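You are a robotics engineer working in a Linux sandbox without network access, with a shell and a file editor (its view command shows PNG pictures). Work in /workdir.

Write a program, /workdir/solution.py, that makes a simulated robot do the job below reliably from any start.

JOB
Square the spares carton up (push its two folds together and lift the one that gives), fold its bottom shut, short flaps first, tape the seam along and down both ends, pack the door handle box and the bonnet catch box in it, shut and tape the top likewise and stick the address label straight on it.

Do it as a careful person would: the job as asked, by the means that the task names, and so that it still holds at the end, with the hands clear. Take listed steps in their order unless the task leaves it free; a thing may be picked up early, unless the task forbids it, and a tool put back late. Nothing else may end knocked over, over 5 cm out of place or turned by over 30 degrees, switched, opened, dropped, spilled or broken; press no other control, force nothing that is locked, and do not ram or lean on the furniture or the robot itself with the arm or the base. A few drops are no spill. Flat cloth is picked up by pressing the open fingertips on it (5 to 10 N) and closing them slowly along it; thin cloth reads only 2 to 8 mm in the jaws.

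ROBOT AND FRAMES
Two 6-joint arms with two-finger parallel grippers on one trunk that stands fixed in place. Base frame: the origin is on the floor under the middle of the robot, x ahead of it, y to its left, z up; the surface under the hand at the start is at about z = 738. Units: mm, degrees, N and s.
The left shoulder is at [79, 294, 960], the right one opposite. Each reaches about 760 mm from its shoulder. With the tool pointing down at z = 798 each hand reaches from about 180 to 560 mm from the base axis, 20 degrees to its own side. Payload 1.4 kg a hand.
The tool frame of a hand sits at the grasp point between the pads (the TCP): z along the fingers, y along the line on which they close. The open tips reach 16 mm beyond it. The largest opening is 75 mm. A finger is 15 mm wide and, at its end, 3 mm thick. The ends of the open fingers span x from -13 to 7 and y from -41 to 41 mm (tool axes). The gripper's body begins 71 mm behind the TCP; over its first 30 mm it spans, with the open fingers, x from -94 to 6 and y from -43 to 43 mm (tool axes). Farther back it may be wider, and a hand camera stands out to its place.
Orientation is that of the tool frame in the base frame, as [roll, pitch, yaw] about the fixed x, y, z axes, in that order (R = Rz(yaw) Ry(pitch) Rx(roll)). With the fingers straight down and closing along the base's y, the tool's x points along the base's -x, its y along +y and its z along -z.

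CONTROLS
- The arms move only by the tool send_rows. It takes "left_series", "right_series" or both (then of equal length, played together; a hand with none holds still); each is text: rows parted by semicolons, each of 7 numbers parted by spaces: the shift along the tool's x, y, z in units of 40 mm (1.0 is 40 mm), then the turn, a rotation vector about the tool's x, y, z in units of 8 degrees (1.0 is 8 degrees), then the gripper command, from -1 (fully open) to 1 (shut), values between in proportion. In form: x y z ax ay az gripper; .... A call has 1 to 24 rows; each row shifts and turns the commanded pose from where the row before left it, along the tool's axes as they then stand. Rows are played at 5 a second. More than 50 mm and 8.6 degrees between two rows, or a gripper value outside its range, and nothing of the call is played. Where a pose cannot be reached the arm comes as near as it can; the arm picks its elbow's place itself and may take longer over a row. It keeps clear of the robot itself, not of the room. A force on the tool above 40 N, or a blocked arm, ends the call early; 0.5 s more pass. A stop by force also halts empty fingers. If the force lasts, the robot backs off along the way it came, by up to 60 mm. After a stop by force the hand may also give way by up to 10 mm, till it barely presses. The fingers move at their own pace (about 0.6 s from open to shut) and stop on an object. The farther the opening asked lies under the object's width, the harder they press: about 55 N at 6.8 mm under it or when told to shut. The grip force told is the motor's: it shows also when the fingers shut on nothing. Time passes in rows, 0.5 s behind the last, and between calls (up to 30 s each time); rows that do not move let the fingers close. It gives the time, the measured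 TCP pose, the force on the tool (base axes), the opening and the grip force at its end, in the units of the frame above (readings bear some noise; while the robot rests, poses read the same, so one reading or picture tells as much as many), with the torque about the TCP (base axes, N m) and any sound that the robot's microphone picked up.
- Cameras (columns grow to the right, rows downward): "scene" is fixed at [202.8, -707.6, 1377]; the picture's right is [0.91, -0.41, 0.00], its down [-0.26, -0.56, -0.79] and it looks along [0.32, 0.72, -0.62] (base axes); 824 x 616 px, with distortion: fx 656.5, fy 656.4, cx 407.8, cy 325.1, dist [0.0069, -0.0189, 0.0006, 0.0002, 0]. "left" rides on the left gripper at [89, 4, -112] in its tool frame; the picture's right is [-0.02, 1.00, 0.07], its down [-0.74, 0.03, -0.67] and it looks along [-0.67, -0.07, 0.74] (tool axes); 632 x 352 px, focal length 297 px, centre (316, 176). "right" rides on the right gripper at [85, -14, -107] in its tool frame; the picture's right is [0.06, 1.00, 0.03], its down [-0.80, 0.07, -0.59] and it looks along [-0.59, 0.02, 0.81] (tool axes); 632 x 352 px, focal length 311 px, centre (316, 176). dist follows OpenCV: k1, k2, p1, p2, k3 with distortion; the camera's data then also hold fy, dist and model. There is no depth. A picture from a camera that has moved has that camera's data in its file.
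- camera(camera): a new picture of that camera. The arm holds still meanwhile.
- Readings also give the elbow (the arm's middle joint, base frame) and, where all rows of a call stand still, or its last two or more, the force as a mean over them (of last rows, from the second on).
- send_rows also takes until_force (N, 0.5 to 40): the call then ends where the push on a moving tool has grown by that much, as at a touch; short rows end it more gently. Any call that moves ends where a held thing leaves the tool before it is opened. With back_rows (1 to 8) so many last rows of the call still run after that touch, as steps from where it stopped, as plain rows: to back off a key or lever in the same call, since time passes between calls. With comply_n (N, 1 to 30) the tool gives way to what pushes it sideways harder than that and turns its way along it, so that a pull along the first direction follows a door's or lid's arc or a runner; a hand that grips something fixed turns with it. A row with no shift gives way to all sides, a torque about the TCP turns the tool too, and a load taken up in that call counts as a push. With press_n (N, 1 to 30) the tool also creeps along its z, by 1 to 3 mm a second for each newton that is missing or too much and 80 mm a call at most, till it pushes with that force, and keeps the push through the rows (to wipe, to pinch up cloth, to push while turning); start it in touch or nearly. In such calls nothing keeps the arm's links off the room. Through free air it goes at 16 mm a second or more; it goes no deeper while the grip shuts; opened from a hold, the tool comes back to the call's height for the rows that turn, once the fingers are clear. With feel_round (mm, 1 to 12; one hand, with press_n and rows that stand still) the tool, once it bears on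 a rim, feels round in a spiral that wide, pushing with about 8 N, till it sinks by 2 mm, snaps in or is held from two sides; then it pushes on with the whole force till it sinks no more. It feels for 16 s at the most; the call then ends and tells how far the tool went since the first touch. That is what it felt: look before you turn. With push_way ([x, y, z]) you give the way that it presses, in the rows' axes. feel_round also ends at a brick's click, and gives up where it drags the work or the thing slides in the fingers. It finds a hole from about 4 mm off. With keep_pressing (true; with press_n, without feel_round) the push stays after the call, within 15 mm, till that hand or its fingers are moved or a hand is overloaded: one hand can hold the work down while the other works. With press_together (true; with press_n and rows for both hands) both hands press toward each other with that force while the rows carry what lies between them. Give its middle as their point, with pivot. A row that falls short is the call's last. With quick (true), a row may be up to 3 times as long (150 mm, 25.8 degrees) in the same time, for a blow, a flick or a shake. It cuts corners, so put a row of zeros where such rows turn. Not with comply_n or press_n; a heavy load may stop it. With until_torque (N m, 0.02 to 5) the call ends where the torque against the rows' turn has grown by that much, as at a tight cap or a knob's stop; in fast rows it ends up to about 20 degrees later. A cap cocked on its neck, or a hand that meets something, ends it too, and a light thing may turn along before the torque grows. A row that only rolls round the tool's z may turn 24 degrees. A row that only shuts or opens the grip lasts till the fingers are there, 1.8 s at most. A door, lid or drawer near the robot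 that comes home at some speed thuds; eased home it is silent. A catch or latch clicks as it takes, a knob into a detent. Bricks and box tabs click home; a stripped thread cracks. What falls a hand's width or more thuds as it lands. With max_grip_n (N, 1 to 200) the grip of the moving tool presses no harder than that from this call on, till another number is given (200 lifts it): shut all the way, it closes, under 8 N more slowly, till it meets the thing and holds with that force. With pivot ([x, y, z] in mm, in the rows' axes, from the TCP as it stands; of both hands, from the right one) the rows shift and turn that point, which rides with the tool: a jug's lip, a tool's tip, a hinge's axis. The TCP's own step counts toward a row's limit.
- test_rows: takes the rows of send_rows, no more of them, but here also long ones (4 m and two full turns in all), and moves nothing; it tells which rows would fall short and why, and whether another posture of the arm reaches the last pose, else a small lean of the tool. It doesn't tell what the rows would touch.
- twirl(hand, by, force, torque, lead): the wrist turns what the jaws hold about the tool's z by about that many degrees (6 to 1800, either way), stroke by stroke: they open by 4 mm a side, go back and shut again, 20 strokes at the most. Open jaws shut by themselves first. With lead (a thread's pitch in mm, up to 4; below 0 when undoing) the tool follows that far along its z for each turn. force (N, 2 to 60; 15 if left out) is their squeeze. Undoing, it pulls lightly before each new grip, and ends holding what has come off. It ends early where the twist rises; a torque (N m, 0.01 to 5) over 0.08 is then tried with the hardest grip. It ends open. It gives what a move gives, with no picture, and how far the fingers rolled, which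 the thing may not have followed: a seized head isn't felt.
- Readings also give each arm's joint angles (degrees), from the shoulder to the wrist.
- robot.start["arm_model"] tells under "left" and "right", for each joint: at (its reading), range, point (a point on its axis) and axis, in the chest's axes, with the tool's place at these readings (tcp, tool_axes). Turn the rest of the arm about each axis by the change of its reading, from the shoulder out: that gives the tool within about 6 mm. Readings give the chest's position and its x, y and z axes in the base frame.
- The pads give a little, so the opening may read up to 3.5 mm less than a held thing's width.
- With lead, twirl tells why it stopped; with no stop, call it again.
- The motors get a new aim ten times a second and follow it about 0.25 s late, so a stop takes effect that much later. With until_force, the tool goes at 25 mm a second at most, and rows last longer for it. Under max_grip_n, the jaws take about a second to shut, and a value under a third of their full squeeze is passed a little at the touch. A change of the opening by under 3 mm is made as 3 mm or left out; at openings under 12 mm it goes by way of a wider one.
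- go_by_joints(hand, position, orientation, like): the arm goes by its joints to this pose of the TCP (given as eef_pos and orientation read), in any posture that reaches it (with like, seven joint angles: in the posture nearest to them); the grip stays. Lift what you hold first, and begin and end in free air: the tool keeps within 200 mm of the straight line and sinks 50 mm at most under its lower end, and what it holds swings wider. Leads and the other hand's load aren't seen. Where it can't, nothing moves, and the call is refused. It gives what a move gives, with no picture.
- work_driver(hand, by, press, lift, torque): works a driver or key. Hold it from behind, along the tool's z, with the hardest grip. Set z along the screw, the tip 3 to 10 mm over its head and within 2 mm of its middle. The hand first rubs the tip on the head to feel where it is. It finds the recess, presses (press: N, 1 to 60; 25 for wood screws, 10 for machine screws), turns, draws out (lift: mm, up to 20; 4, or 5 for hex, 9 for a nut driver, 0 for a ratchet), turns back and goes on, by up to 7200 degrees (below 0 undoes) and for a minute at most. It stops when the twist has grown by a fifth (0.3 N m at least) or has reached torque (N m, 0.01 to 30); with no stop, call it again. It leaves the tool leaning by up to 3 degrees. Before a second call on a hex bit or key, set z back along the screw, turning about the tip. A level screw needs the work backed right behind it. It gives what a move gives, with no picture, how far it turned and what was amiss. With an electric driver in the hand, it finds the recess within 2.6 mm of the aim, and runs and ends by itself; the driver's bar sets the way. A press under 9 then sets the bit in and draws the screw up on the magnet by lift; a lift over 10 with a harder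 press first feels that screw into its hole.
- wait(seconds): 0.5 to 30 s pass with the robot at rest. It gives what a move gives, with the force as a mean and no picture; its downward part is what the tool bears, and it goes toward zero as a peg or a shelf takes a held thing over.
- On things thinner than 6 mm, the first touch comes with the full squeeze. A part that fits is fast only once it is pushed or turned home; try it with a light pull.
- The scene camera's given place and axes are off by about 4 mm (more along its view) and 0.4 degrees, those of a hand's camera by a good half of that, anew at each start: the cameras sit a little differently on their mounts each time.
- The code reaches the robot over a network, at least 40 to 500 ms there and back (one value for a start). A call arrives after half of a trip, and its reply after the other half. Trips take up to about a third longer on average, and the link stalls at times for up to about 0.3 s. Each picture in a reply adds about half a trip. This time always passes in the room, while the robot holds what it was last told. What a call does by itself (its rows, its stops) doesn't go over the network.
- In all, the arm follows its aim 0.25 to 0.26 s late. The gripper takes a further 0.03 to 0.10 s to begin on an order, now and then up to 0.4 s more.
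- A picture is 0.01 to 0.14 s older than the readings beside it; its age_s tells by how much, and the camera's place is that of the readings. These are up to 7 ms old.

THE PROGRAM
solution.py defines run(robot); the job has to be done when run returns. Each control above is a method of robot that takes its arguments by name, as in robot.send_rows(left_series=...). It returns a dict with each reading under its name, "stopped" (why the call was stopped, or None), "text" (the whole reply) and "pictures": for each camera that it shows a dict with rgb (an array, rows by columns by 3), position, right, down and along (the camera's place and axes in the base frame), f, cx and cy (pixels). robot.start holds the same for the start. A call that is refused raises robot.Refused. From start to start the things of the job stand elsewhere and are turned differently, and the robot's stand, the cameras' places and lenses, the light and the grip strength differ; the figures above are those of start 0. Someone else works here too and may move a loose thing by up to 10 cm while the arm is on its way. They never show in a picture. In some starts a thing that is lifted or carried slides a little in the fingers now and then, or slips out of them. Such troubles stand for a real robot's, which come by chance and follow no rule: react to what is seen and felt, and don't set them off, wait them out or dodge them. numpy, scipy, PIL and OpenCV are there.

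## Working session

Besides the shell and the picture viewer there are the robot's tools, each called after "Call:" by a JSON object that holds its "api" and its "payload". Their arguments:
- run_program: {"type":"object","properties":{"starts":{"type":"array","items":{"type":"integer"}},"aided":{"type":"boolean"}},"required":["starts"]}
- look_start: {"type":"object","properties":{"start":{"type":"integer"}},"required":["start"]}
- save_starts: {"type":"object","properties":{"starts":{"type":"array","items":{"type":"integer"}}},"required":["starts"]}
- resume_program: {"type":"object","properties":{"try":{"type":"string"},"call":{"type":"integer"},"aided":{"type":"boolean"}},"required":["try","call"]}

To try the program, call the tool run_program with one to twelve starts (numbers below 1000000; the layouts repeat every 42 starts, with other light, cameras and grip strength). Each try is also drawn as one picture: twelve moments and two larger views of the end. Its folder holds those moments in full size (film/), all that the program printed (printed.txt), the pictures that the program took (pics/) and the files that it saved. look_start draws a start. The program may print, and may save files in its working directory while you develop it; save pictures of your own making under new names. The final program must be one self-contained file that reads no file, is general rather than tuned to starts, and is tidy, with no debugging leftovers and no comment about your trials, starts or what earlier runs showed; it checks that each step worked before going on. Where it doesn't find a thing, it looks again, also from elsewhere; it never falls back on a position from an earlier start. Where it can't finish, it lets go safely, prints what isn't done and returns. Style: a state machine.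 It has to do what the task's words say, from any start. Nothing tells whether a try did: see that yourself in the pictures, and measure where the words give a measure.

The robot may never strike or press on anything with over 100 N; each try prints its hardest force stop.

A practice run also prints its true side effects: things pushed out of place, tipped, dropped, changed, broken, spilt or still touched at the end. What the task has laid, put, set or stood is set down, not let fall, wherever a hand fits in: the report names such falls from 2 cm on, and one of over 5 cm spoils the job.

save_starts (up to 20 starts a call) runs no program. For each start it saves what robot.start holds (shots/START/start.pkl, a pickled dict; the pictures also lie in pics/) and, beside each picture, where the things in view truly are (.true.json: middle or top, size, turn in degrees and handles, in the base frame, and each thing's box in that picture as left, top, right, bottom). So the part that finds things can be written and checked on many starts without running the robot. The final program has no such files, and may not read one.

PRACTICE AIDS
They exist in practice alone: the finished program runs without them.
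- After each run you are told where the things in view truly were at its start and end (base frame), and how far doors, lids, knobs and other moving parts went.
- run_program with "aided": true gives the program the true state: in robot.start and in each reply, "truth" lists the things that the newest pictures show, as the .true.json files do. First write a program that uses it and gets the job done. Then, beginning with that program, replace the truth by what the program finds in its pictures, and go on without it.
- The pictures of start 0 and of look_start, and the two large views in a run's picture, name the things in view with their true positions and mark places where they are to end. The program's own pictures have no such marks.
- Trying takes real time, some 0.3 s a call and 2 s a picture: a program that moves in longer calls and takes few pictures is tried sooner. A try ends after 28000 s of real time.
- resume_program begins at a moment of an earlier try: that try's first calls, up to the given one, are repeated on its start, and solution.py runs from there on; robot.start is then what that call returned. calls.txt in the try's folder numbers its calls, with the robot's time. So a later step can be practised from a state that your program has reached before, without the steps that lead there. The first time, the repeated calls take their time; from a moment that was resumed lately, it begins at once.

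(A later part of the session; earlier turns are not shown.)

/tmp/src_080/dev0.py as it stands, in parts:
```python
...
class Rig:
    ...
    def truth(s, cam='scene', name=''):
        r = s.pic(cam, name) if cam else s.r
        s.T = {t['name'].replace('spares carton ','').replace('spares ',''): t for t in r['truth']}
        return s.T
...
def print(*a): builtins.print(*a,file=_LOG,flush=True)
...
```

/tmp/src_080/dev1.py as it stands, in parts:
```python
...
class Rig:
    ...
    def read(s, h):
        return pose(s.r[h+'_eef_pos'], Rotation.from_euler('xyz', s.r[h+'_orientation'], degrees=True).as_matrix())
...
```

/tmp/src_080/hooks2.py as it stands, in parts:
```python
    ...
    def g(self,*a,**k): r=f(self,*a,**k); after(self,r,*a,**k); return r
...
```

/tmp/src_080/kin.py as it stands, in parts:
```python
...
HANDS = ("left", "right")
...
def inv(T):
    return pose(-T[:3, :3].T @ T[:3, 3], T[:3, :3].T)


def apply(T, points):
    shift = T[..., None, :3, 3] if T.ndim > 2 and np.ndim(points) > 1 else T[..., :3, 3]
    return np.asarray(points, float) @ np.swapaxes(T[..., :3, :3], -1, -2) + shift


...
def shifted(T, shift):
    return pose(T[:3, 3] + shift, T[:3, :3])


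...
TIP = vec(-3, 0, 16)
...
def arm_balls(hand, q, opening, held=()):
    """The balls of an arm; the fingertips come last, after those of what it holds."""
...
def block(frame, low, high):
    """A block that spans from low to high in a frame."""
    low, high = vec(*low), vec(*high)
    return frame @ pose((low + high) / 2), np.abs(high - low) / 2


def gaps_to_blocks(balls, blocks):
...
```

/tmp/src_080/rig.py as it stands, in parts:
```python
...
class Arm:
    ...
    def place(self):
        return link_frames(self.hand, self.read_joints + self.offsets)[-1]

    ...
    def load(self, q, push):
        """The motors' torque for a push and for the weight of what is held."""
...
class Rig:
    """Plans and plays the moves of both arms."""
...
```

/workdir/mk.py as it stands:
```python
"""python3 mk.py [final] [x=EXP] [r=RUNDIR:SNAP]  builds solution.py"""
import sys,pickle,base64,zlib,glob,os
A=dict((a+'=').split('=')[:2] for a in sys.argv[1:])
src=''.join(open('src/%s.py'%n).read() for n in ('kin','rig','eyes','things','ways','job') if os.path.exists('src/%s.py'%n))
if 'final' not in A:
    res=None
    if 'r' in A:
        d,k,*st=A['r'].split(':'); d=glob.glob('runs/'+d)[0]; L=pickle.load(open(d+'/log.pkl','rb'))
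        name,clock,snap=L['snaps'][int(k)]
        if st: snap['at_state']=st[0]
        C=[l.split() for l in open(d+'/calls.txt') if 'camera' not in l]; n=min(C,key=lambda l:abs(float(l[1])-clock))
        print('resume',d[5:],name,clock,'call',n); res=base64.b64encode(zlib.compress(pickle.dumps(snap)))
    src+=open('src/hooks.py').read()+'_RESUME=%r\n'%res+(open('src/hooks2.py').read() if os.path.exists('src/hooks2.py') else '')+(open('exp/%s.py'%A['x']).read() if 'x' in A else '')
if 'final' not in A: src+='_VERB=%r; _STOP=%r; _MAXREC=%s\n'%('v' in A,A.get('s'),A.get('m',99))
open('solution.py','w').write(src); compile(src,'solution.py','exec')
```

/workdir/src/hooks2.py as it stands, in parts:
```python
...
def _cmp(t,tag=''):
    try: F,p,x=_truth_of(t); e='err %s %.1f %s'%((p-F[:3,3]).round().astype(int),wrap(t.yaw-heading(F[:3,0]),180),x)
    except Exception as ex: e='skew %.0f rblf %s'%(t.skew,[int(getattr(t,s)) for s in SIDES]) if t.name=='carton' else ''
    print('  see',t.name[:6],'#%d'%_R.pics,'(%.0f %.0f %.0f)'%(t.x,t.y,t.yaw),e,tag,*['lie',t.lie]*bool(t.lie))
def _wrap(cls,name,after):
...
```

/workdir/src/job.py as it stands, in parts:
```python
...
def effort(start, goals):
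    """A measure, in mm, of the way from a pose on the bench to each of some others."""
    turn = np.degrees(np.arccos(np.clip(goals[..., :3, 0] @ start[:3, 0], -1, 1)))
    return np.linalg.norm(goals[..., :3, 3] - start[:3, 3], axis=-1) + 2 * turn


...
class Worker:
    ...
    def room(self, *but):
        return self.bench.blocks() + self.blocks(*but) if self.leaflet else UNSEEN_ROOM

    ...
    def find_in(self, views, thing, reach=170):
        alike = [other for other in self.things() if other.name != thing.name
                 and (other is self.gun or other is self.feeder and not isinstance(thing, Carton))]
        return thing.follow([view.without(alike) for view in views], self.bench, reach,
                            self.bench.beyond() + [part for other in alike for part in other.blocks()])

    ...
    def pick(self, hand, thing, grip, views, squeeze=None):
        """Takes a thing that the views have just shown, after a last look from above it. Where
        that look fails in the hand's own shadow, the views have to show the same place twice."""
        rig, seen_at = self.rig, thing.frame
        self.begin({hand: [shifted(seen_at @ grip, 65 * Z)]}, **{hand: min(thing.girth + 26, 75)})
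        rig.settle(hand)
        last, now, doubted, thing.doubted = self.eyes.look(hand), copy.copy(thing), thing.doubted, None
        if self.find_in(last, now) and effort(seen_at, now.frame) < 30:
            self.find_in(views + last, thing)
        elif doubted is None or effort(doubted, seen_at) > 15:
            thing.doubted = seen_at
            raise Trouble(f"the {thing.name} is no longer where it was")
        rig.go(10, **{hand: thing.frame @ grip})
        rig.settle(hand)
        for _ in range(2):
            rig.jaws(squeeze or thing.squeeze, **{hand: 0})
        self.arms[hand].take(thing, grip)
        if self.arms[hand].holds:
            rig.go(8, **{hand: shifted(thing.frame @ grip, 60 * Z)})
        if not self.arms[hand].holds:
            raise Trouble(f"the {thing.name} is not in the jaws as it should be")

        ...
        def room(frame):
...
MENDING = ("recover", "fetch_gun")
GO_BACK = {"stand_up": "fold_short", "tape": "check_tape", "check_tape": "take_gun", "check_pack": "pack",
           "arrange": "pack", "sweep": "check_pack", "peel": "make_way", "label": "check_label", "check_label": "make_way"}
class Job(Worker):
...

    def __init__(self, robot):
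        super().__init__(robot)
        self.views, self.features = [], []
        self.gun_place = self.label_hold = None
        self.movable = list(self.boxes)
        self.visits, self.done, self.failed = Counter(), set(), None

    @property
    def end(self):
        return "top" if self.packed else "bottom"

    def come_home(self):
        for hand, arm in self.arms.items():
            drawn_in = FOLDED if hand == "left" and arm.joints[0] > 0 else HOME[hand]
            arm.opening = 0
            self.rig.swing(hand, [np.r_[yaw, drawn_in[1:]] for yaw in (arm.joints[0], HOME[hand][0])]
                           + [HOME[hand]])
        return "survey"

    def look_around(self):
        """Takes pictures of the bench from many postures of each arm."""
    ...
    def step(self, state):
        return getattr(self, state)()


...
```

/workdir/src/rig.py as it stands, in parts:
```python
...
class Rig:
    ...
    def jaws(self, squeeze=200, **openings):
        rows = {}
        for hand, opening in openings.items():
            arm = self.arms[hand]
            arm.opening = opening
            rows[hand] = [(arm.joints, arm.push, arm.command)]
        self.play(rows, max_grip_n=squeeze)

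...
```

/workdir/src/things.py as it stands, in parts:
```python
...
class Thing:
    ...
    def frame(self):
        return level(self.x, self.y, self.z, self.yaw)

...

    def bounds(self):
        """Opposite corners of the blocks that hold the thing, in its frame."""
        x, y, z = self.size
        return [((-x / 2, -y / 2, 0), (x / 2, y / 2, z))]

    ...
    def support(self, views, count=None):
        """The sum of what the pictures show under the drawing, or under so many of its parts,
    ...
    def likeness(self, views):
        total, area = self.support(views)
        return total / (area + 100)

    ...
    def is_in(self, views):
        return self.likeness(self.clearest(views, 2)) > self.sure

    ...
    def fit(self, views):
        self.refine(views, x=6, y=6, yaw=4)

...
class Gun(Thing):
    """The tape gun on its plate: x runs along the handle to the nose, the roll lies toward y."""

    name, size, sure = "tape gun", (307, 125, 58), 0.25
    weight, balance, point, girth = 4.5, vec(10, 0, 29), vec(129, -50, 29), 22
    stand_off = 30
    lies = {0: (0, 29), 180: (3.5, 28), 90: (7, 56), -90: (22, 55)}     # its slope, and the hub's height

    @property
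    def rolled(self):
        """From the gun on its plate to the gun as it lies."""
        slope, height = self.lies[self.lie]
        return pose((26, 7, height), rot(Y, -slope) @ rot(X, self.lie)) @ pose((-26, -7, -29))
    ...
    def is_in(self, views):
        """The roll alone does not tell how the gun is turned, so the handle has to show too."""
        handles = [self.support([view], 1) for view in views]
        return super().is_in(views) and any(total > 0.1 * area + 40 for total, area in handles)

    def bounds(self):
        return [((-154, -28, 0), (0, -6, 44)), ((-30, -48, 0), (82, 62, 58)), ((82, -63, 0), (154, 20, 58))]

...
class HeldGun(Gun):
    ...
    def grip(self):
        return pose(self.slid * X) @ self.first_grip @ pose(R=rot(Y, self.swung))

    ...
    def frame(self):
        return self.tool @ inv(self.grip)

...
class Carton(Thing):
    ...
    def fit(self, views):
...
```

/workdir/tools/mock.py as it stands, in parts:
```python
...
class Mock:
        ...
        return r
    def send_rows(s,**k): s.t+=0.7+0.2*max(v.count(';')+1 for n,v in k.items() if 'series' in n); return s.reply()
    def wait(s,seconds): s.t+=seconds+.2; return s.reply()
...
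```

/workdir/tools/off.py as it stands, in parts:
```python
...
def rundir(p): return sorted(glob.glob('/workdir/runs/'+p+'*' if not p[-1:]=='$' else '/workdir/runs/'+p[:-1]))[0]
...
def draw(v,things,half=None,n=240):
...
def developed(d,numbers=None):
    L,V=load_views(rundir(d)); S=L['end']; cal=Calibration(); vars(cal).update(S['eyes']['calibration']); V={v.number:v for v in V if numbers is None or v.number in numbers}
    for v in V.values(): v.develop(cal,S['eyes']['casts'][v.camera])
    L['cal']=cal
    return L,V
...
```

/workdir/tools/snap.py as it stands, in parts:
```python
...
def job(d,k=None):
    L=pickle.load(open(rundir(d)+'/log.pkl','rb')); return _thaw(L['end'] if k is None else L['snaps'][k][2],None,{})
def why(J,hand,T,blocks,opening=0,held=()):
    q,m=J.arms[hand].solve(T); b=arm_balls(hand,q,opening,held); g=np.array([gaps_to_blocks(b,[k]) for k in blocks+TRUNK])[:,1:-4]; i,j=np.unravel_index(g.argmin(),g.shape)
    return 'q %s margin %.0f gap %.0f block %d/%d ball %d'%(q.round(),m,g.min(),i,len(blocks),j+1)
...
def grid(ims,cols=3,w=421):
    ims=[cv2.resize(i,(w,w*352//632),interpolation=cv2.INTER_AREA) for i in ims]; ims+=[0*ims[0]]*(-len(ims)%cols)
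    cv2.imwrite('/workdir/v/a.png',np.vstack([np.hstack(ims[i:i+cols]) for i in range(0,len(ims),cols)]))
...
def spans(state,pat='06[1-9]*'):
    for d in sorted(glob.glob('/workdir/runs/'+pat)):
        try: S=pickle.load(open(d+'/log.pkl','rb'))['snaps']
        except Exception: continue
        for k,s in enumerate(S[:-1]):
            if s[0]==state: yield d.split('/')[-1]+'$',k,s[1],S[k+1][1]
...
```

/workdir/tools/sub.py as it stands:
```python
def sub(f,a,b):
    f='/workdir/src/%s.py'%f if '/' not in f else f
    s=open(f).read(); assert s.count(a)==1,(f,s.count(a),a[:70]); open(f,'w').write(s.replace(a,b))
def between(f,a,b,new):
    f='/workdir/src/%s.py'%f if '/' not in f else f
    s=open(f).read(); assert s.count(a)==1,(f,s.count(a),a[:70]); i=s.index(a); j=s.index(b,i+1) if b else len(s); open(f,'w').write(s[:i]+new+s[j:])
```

View /workdir/v/a.png

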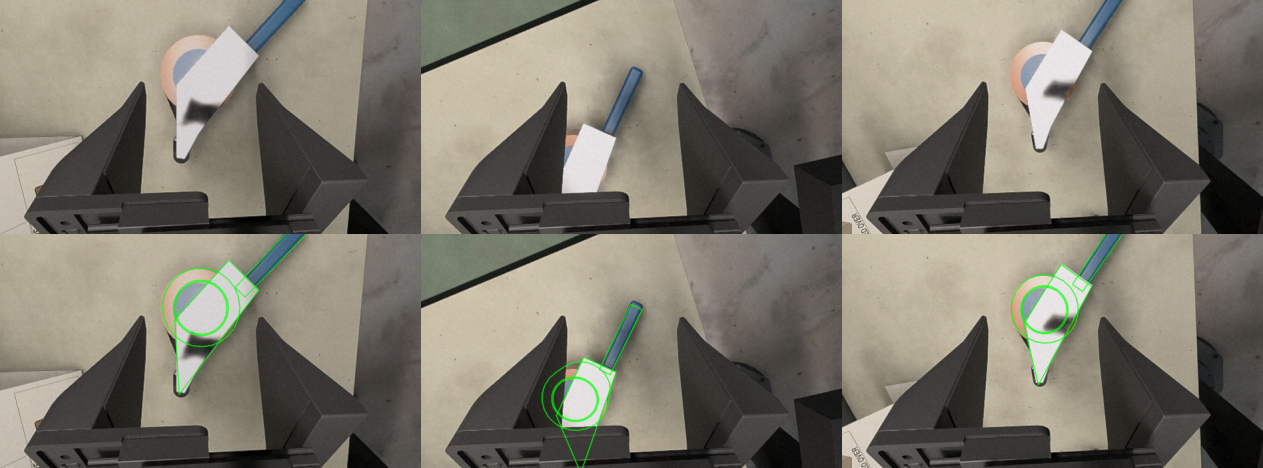

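```bash
cd /workdir && cat > /tmp/e.py <<'E'
exec(open('/workdir/tools/sub.py').read())
between('things','''        """The roll alone does not''','''    def bounds(self):
        return [((-154''','''        """Both handle and head have to show, for neither alone tells how the gun is turned."""
        handle, whole = [np.array([self.support([view], count) for view in views]) for count in (1, None)]
        return super().is_in(views) and all(np.any(part @ (1, -0.1) > 40) for part in (handle, whole - handle))

''')
sub('things','''    name, size, sure = "tape gun", (307, 125, 58), 0.25
''','''    name, size = "tape gun", (307, 125, 58)
''')
sub('things','''    @property
    def rolled(self):''','''    @property
    def sure(self):
        return 0.12 if self.lie == 180 else 0.25

    @property
    def rolled(self):''')
E
python3 /tmp/e.py; cat > /tmp/a.py <<'E'
exec(open('/workdir/tools/snap.py').read())
J=job('082_start152$'); g=J.gun
L,V=developed('082_start152$',[9,10,12])
for v in V.values(): h,w=[np.array(g.support([v],c)) for c in (1,None)]; print(h,w-h,g.is_in([v]))
J=job('078_start1$'); g=J.gun; L=pickle.load(open('/workdir/runs/078_start1/log.pkl','rb')); n=[v['number'] for v in L['views'] if v['camera']=='right'][-4:]
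for v in developed('078_start1$',n)[1].values(): h,w=[np.array(g.support([v],c)) for c in (1,None)]; print(h,w-h,g.is_in([v]))
E
python3 /tmp/a.py; grep -n "^SHADES" -A6 src/eyes.py
```

```text
[2065.4 2725. ] [ 1972.5 14583. ] True
[1933.2 2139. ] [ 320.6 3225. ] False
[1623.7 2012. ] [ 1662.4 10930. ] True
[ 763.7 1995. ] [ 4815. 13523.] True
[ 988.8 1898. ] [2949.7 8523. ] True
[0 0] [0 0] False
[1385.7 2728. ] [ 5431. 15048.] True
13:SHADES = {"pale": ("dark", -1, -100, 100), "any": ("dark", 0, 0, 0),
14-          "no card": ("card", -1, -100, 100), "no warm": ("warm", -1, -100, 0),
15-          **{"some " + name: (name, 1, -25, 100) for name in ("red", "blue", "warm", "card")}}
16-
17-
18-def small_move(values):
19-    return pose(values[:3], from_rotvec(values[3:]))
```

```bash
cd /workdir && cat > /tmp/e.py <<'E'
exec(open('/workdir/tools/sub.py').read())
sub('things','''all(np.any(part @ (1, -0.1) > 40) for part in (handle, whole - handle))''','''max(handle @ (1, -0.1)) > 40 and max((whole - handle) @ (1, -0.03)) > 100''')
E
python3 /tmp/e.py; cat > exp/h3.py <<'E'
def _main(job):
    gun=job.gun; f=Rig.follow
    def fol(rig,*a,**ways):
        f(rig,*a,**ways); t=_R.truth.get('blue tape gun')
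        if t: print('   ',_R.last['clock'],apply(inv(F)@rig.arms['right'].place,TIP).round(),'gun',apply(inv(F)@job.gauge,t['centre']).round(),t['yaw'],t['tilt'],t['clock'],'w',rig.arms['right'].width)
    Rig.follow=fol
    F=gun.frame
    try:
        gun.fallen=True; job.failed='pack'; state='recover'
        for i in range(6):
            state=job.step(state)
            if state not in MENDING: break
    except Trouble as e: print('TROUBLE',e)
E
python3 mk.py x=h3 r='082_start152':3
```

```text
resume 082_start152 recover 991.9 call ['528', '991.9', 's', 'wait']
```

Call:
{"api": "resume_program", "payload": {"try": "082_start152", "call": 528, "aided": true}}

```text
start 152: the program ran to its end; ended at 1061 s after 40 calls; force stops 0; side effects: none; picture: runs/083_start152/film.png
truly, at the start (base frame, mm): spares carton middle [400.0, -149.0, 733.0], turned -84.0 degrees; door handle box middle [311.0, 22.0, 749.0], turned 136.0 degrees; spares carton inside top [356.0, -153.0, 809.0], turned -84.0 degrees; bonnet catch box middle [276.0, 156.0, 750.0], turned -13.0 degrees; address label middle [514.0, 130.0, 806.0], turned -84.0 degrees; spares carton back bottom flap middle [328.0, -307.0, 742.0], turned to 0.0 degrees (shut 90.0, open 0.0); spares carton right bottom flap middle [335.0, -337.0, 735.0], turned to -0.0 degrees (shut 90.0, open 0.0); spares carton back wall middle [416.0, -298.0, 742.0], turned to 178.0 degrees (shut 90.0, open 0.0); spares carton right wall middle [419.0, -328.0, 735.0], turned to 2.0 degrees (shut 90.0, open 0.0); spares carton front bottom flap middle [312.0, -158.0, 733.0], turned to 0.0 degrees (shut 90.0, open 0.0); spares carton left bottom flap middle [313.0, -128.0, 739.0], turned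 to 0.0 degrees (shut 90.0, open 0.0); spares carton back top flap middle [504.0, -288.0, 742.0], turned to 0.0 degrees (shut 90.0, open 0.0); label feeder middle [540.0, 133.0, 768.0], turned -84.0 degrees; spares carton left wall middle [397.0, -119.0, 739.0], turned to 2.0 degrees (shut 90.0, open 0.0); spares carton front top flap middle [489.0, -139.0, 733.0], turned to 0.0 degrees (shut 90.0, open 0.0); spares carton left top flap middle [481.0, -110.0, 739.0], turned to 0.0 degrees (shut 90.0, open 0.0)
truly, at the end (base frame, mm): spares carton middle [475.0, -31.0, 886.0], turned -56.0 degrees; door handle box middle [309.0, 66.0, 749.0], turned -180.0 degrees; bonnet catch box middle [276.0, 156.0, 750.0], turned -13.0 degrees; address label middle [514.0, 130.0, 806.0], turned -84.0 degrees; blue tape gun middle [471.0, -531.0, 758.0], turned 50.0 degrees; medium grille slat middle [512.0, -894.0, 750.0], turned -84.0 degrees; shortest grille slat middle [515.0, -927.0, 751.0], turned -84.0 degrees; spares carton left top flap middle [346.0, 8.0, 809.0], turned to -1.2 degrees (shut 90.0, open 0.0); longest grille slat middle [518.0, -960.0, 751.0], turned -84.0 degrees; slat holder middle [518.0, -960.0, 739.0], turned -84.0 degrees; spares carton left wall middle [417.0, 55.0, 809.0], turned to 87.4 degrees (shut 90.0, open 0.0); short grille slat middle [522.0, -993.0, 751.0], turned -84.0 degrees; spares carton front top flap middle [401.0, -81.0, 886.0], turned to 0.7 degrees (shut 90.0, open 0.0); spares carton left bottom flap middle [477.0, 50.0, 811.0], turned to 90.0 degrees (shut 90.0, open 0.0); spares carton right top flap middle [466.0, -169.0, 809.0], turned to 1.5 degrees (shut 90.0, open 0.0); long grille slat middle [525.0, -1026.0, 751.0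], turned -84.0 degrees
truly, parts that move: spares carton back bottom flap turns from 90 (shut) to 0 (open) degrees: 0 at the start, 0 to 90.3 on the way, 90.3 at the end; spares carton right bottom flap turns from 90 (shut) to 0 (open) degrees: -0 at the start, -0 to 90 on the way, 90 at the end; spares carton back wall turns from 90 (shut) to 0 (open) degrees: 178 at the start, 92.5 to 178 on the way, 92.6 at the end; spares carton right wall turns from 90 (shut) to 0 (open) degrees: 2 at the start, 2 to 87.5 on the way, 87.4 at the end; spares carton front bottom flap turns from 90 (shut) to 0 (open) degrees: 0 at the start, 0 to 90.3 on the way, 90.2 at the end; spares carton left bottom flap turns from 90 (shut) to 0 (open) degrees: 0 at the start, 0 to 90 on the way, 90 at the end; spares carton back top flap turns from 90 (shut) to 0 (open) degrees: 0 at the start, 0 to 0.7 on the way, 0.7 at the end; spares carton left wall turns from 90 (shut) to 0 (open) degrees: 2 at the start, 2 to 87.5 on the way, 87.4 at the end
```

```bash
cd /workdir && cat $(ls -d runs/* | tail -1)/out.txt | grep -v "NOT FOUND" | cut -c1-120
```

```text
0 recover t993 cpu0
    996.7 [-117.   36.  130.] gun [-4. 14. 27.] 50.0 176 996.7 w 48.0
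  see tape g #1 (479 -537 49) err [12 -2 13] -1.3 tilt 176 0.23 lie 180
  see tape g #3 (478 -538 50) err [12 -3 13] -0.8 tilt 176 0.23 lie 180
  see tape g #5 (479 -537 49) err [12 -3 13] -1.0 tilt 176 0.26 lie 180
  see carton #8 (468 -39 -56) err [ 0 -3  0] -0.7 skew 92/87 rblf 0/90 0/90 0/90 0/90 0.98
  see carton #8 (436 -63 -57) err [-33 -26 -23] -1.9 skew 93/87 rblf 6/90 -3/90 -3/90 -9/90 0.93
1 fetch_gun t1042 cpu12
  see tape g #9 (479 -538 49) err [12 -3 13] -1.2 tilt 176 0.24 lie 180
    1059.3 [-112.   35.   73.] gun [-4. 14. 27.] 50.0 176 1059.3 w 48.0
TROUBLE the tape gun is no longer where it was
peak MB 215
```

```bash
cd /workdir && cat > /tmp/e.py <<'E'
exec(open('/workdir/tools/sub.py').read())
sub('job','''        if self.find_in(last, now) and effort(seen_at, now.frame) < 30:''','''        now.fit(last)
        if now.likeness(last) > now.sure and effort(seen_at, now.frame) < 30:''')
E
python3 /tmp/e.py; python3 mk.py x=h3 r='082_start152':3
```

```text
resume 082_start152 recover 991.9 call ['528', '991.9', 's', 'wait']
```

Call:
{"api": "resume_program", "payload": {"try": "082_start152", "call": 528, "aided": true}}

```text
start 152: the program ran to its end; ended at 1173 s after 105 calls; force stops 0; side effects: none; picture: runs/084_start152/film.png
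truly, at the start (base frame, mm): spares carton middle [400.0, -149.0, 733.0], turned -84.0 degrees; door handle box middle [311.0, 22.0, 749.0], turned 136.0 degrees; spares carton inside top [356.0, -153.0, 809.0], turned -84.0 degrees; bonnet catch box middle [276.0, 156.0, 750.0], turned -13.0 degrees; address label middle [514.0, 130.0, 806.0], turned -84.0 degrees; spares carton back bottom flap middle [328.0, -307.0, 742.0], turned to 0.0 degrees (shut 90.0, open 0.0); spares carton right bottom flap middle [335.0, -337.0, 735.0], turned to -0.0 degrees (shut 90.0, open 0.0); spares carton back wall middle [416.0, -298.0, 742.0], turned to 178.0 degrees (shut 90.0, open 0.0); spares carton right wall middle [419.0, -328.0, 735.0], turned to 2.0 degrees (shut 90.0, open 0.0); spares carton front bottom flap middle [312.0, -158.0, 733.0], turned to 0.0 degrees (shut 90.0, open 0.0); spares carton left bottom flap middle [313.0, -128.0, 739.0], turned to 0.0 degrees (shut 90.0, open 0.0); spares carton back top flap middle [504.0, -288.0, 742.0], turned to 0.0 degrees (shut 90.0, open 0.0); label feeder middle [540.0, 133.0, 768.0], turned -84.0 degrees; spares carton left wall middle [397.0, -119.0, 739.0], turned to 2.0 degrees (shut 90.0, open 0.0); spares carton front top flap middle [489.0, -139.0, 733.0], turned to 0.0 degrees (shut 90.0, open 0.0); spares carton left top flap middle [481.0, -110.0, 739.0], turned to 0.0 degrees (shut 90.0, open 0.0)
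truly, at the end (base frame, mm): spares carton middle [475.0, -31.0, 886.0], turned -56.0 degrees; door handle box middle [309.0, 66.0, 749.0], turned -180.0 degrees; bonnet catch box middle [276.0, 156.0, 750.0], turned -13.0 degrees; address label middle [514.0, 130.0, 806.0], turned -84.0 degrees; spares carton front top flap middle [401.0, -81.0, 886.0], turned to 0.7 degrees (shut 90.0, open 0.0); spares carton right top flap middle [466.0, -169.0, 809.0], turned to 1.5 degrees (shut 90.0, open 0.0); spares carton right wall middle [537.0, -122.0, 809.0], turned to 87.4 degrees (shut 90.0, open 0.0); spares carton front bottom flap middle [517.0, -2.0, 848.0], turned to 90.2 degrees (shut 90.0, open 0.0); spares carton left top flap middle [346.0, 8.0, 809.0], turned to -1.2 degrees (shut 90.0, open 0.0); spares carton left wall middle [417.0, 55.0, 809.0], turned to 87.4 degrees (shut 90.0, open 0.0); spares carton right bottom flap middle [554.0, -64.0, 808.0], turned to 90.0 degrees (shut 90.0, open 0.0); spares carton left bottom flap middle [477.0, 50.0, 811.0], turned to 90.0 degrees (shut 90.0, open 0.0); spares carton back bottom flap middle [520.0, -8.0, 771.0], turned to 90.3 degrees (shut 90.0, open 0.0); spares carton back top flap middle [405.0, -86.0, 733.0], turned to 0.7 degrees (shut 90.0, open 0.0); spares carton back wall middle [478.0, -36.0, 733.0], turned to 92.6 degrees (shut 90.0, open 0.0); label feeder middle [540.0, 133.0, 768.0], turned -84.0 degrees
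truly, parts that move: spares carton back bottom flap turns from 90 (shut) to 0 (open) degrees: 0 at the start, 0 to 90.3 on the way, 90.3 at the end; spares carton right bottom flap turns from 90 (shut) to 0 (open) degrees: -0 at the start, -0 to 90 on the way, 90 at the end; spares carton back wall turns from 90 (shut) to 0 (open) degrees: 178 at the start, 92.6 to 178 on the way, 92.6 at the end; spares carton right wall turns from 90 (shut) to 0 (open) degrees: 2 at the start, 2 to 87.4 on the way, 87.4 at the end; spares carton front bottom flap turns from 90 (shut) to 0 (open) degrees: 0 at the start, 0 to 90.2 on the way, 90.2 at the end; spares carton left bottom flap turns from 90 (shut) to 0 (open) degrees: 0 at the start, 0 to 90 on the way, 90 at the end; spares carton back top flap turns from 90 (shut) to 0 (open) degrees: 0 at the start, 0 to 0.7 on the way, 0.7 at the end; spares carton left wall turns from 90 (shut) to 0 (open) degrees: 2 at the start, 2 to 87.4 on the way, 87.4 at the end
```

```bash
cd /workdir && cat $(ls -d runs/* | tail -1)/out.txt | grep -v "NOT FOUND" | tail -n +8 | cut -c1-120
```

```text
1 fetch_gun t1041 cpu12
  see tape g #9 (479 -537 49) err [12 -3 13] -1.4 tilt 176 0.23 lie 180
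    1059.0 [-112.   34.   74.] gun [-4. 14. 27.] 50.0 176 1059.0 w 48.0
  see tape g #10 (479 -537 49) err [12 -3 13] -1.5 tilt 176 0.33 lie 180
    1062.9 [-112.   36.   10.] gun [-4. 14. 27.] 50.0 176 1062.9 w 48.0
    1063.7 [-111.   36.    7.] gun [-4. 14. 27.] 50.0 176 1063.7 w 48.0
    1069.5 [-103.   35.   70.] gun [ 0. 11. 60.] 48.0 167 1069.5 w 21.9
    1077.5 [ 68. 100. 253.] gun [100.  60. 172.] 8.0 107 1077.5 w 21.9
    1097.1 [-129.   -2.   31.] gun [-28.  -1.  33.] 43.0 4 1097.1 w 21.9
    1099.7 [-130.   14.   75.] gun [-28.  -1.  29.] 43.0 0 1099.7 w 48.0
  see tape g #11 (464 -555 45) err [1 8 0] 1.7  0.57
  see tape g #13 (464 -555 45) err [1 8 0] 1.2  0.58
  see tape g #15 (464 -555 45) err [1 8 0] 1.2  0.58
  see tape g #15 (481 -566 48) err [18 -4  0] 4.9  0.43 lie 90
2 fetch_gun t1126 cpu24
  see tape g #16 (464 -554 45) err [2 8 0] 1.6  0.64
    1135.8 [-78. -11.  77.] gun [-28.  -1.  29.] 43.0 0 1135.8 w 48.0
  see tape g #17 (464 -554 44) err [1 8 0] 0.7  0.61
    1139.5 [-77. -10.  13.] gun [-28.  -1.  29.] 43.0 0 1139.5 w 48.0
    1140.3 [-78.  -8.  12.] gun [-28.  -1.  29.] 43.0 0 1140.3 w 48.0
    1144.5 [-77.  -6.  67.] gun [-27.   2.  84.] 43.0 0 1144.5 w 21.9
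    1146.9 [-84. -12.  35.] gun [-34.  -2.  52.] 44.0 1 1146.9 w 21.9
    1147.7 [-84.  -9.  25.] gun [-35.  -0.  42.] 44.0 1 1147.7 w 21.9
    1149.9 [-85.  -9.  12.] gun [-37.  -1.  29.] 44.0 1 1149.9 w 21.9
    1152.7 [-86.  -6.  67.] gun [-37.  -1.  29.] 44.0 0 1152.7 w 41.7
3 recover t1154 cpu27
    1157.6 [-86.  -7. 136.] gun [-37.  -1.  29.] 44.0 0 1157.6 w 41.7
  see carton #20 (468 -38 -56) err [ 0 -2  0] -0.5 skew 93/87 rblf 0/90 0/90 0/90 0/90 0.98
  see carton #20 (436 -64 -60) err [-32 -27 -23] -4.2 skew 96/87 rblf 6/90 0/90 12/90 -6/90 0.95
peak MB 217
```

```bash
cd /workdir && grep -n "^class Carton" -A75 src/things.py | grep -n "def \|return" | head -40; cat > /tmp/a.py <<'E'
exec(open('/workdir/tools/snap.py').read())
for d,k,t0,t1 in list(spans('pack','078*'))+list(spans('pack','080*')):
    J=job(d,k); L=pickle.load(open(rundir(d)+'/log.pkl','rb'))
    if L['snaps'][k+1][0]!='check_pack': continue
    C=[(n,kw,r) for n,kw,r in L['calls'] if t0<r.get('clock',0)<t1 and n=='send_rows']
    j=[i for i,c in enumerate(C) if 'max_grip_n' in c[1]]
    if not j: continue
    n,kw,r=C[j[-1]-1]; h=[h for h in HANDS if h+'_series' in kw][0]; a=J.arms[h]; a.read(r); c=J.carton
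    walls=[block(c.frame,*k) for k in (((-108,-78,0),(108,-75,181)),((-108,75,0),(108,78,181)),((105,-78,0),(108,78,181)),((-108,-78,0),(-105,78,181)))]
    b=arm_balls(h,a.read_joints+a.offsets,a.width); g=np.array([gaps_to_blocks(b,[w]) for w in walls]); w,i=np.unravel_index(g[:,:11].argmin(),(4,11))
    print(d[:-1],h[0],len(J.packed),'(%.0f %.0f %.0f)'%(c.x,c.y,c.yaw),'end',int(np.sign(a.place[:3,0]@c.frame[:3,0])),'arm gap %.0f ball %d wall %d, hand %.0f'%(g[w,i],i,w,g[:,11:].min()),'LEANT'*any('leant' in x[2]['text'] for x in C))
E
python3 /tmp/a.py | grep " 1 (" 
```

```text
7:358-    def __init__(self):
13:364-    def standing(cls, frame, lower):
17:368-        return carton
20:371-    def tube(self):
23:374-            return self.frame @ pose(Z * (CARD + 75 * sin(self.skew)), rot(X, 90))
24:375-        return self.frame @ pose(Z * self.waist)
27:378-    def waist(self):
29:380-        return 54.5 if self.lower else 127
32:383-    def middle(self):
33:384-        return self.tube[:3, 3]
36:387-    def top(self):
37:388-        return self.tube @ pose(54 * Z)
39:390-    def walls(self):
45:396-        return {side: (level(*middle[:2], height, heading(outward) - 90), length, height)
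48:399-    def hinge(self, side):
49:400-        return self.tube @ self.walls()[side][0]
51:402-    def panels(self, tube):
60:411-        return panels
62:413-    def blocks(self):
63:414-        return super().blocks() if self.skew < 20 else self.panels(self.tube)
65:416-    def parts(self):
66:417-        return [(apply(frame, CUBE * half), "card")
69:420-    def guesses(self):
72:423-        return guesses[:1 if self.skew < 20 else 2]
74:425-    def sketch(self):
76:427-            return [(slab((-180, -126, 0), (180, 126, 10)), "card"),
078_start1 r 1 (440 -148 -54) end -1 arm gap -13 ball 10 wall 1, hand -10 LEANT
078_start10 r 1 (353 -229 -50) end -1 arm gap -5 ball 10 wall 1, hand -8 
078_start12 r 1 (408 -230 -74) end -1 arm gap -12 ball 10 wall 1, hand -8 LEANT
078_start13 l 1 (408 -32 -49) end -1 arm gap -10 ball 10 wall 2, hand -12 
078_start37 r 1 (410 -71 -51) end -1 arm gap -13 ball 10 wall 1, hand -7 LEANT
078_start4 r 1 (378 -233 -74) end -1 arm gap -11 ball 10 wall 1, hand -6 LEANT
078_start9 l 1 (410 -30 -76) end -1 arm gap -12 ball 10 wall 2, hand -12 
080_start127 r 1 (406 -150 -75) end -1 arm gap -14 ball 10 wall 1, hand -10 
080_start137 l 1 (352 -69 -75) end -1 arm gap -12 ball 10 wall 2, hand -11 
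080_start138 r 1 (435 -236 -48) end -1 arm gap -8 ball 10 wall 1, hand -10 
080_start139 r 1 (382 -230 -77) end -1 arm gap -13 ball 10 wall 1, hand -9 LEANT
080_start142 r 1 (374 -233 -75) end 1 arm gap -13 ball 10 wall 1, hand -11 LEANT
080_start147 r 1 (409 -232 -50) end -1 arm gap -11 ball 10 wall 1, hand -12 
080_start158 r 1 (419 -90 -76) end -1 arm gap -14 ball 10 wall 1, hand -9 LEANT
080_start160 r 1 (381 -229 -77) end -1 arm gap -13 ball 10 wall 1, hand -8 LEANT
080_start164 r 1 (438 -232 -75) end -1 arm gap -16 ball 10 wall 1, hand -10 
080_start166 r 1 (381 -231 -73) end -1 arm gap -10 ball 10 wall 1, hand -8 LEANT
```

```bash
cd /workdir && sed -n '/^25 tape/,/^33 /p' runs/080_start160/out.txt | grep -v "rip" | cut -c1-130; cat > /tmp/a.py <<'E'
exec(open('/workdir/tools/snap.py').read())
J=job('080_start160$',30); a=J.arms['right']; print(a.thing, a.joints, J.arms['left'].joints)
at=shifted(J.gun.frame@a.grip,60*Z); print(J.gun.x,J.gun.y,J.gun.yaw, a.grip[:3,3])
print(why(J,'right',a.aim,J.room(),22,a.held)); print(why(J,'right',at,J.room(),22,a.held))
L,V=developed('080_start160$',[151,152,153]); J=job('080_start160$',31)
grid([draw(v,[J.carton]) for v in V.values()],3,421)
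E
python3 /tmp/a.py
```

```text
25 tape t1644 cpu208
  see carton #138 (413 -98 -46) err [-3  1  3] -0.8 skew 94/92 rblf 84/88 51/53 84/89 51/53 0.86
  sight #139 slid 34 swung -2.3 support 1471
tape: the tape gun has shifted in the jaws
26 recover t1671 cpu211
  see carton #142 (414 -98 -46) err [-3  2  3] -0.9 skew 94/92 rblf 84/88 51/53 87/89 51/53 0.85
  see carton #142 (424 -78 -31) err [ 7 21 26] 14.2 skew 88/92 rblf 0/88 0/53 0/89 0/53 0.48
27 check_tape t1714 cpu216
  see carton #145 (413 -99 -45) err [-3  1  3] -0.7 skew 94/92 rblf 84/88 51/53 87/89 51/53 0.84
  tape #145 [55. 55. 50. 46. 52.] top min 38 nan 0 [26. 23. 22. 22. 21.]
28 take_gun t1729 cpu223
  see tape g #146 (227 -562 -15) err [5 1 0] 0.4  0.90
  see tape g #147 (227 -560 -15) err [5 2 0] -0.1  0.61
  see tape g #147 (228 -561 -15) err [5 2 0] 0.3  0.74
29 tape t1762 cpu225
  see carton #149 (414 -96 -46) err [-2  3  3] -1.3 skew 93/92 rblf 84/88 51/53 87/89 51/53 0.80
  sight #150 slid 0 swung -0.2 support 1346
tape: the right hand finds no free way
30 recover t1926 cpu286
  see carton #153 (415 -99 -46) err [-1  1  3] -1.1 skew 93/92 rblf 111/90 108/90 111/90 108/90 0.93
  see carton #153 (476 -110 -48) err [ 60 -11  -4] -3.6 skew 144/92 rblf 0/90 0/90 0/90 0/90 0.60
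31 check_tape t1972 cpu293
  see carton #156 (415 -98 -46) err [-2  1  3] -1.1 skew 93/92 rblf 114/90 108/90 114/90 108/90 0.92
  tape #157 [18. 17. 19. 33. 71.] top min 54 nan 0 [16. 14. 11. 13. 12.]
32 make_way t1986 cpu296
  see addres #158 (639 20 -159) err [-1 -3  0] -1.1  0.56
33 peel t1992 cpu297
<__main__.Gun object at 0x7fafb9b0a510> [ 83.    6.1 122.8  -9.1 -50.3 -16.7] [-35. -38. 108.  80.   0.   0.]
227.52942693736637 -560.9389218999864 -14.887917823278169 [-68.9 -17.   26. ]
q [ 83.   6. 123.  -9. -50. -17.] margin 38 gap 8 block 6/19 ball 28
q [-92.  10. 145.  20.  23. 104.] margin 14 gap 51 block 19/19 ball 14
```

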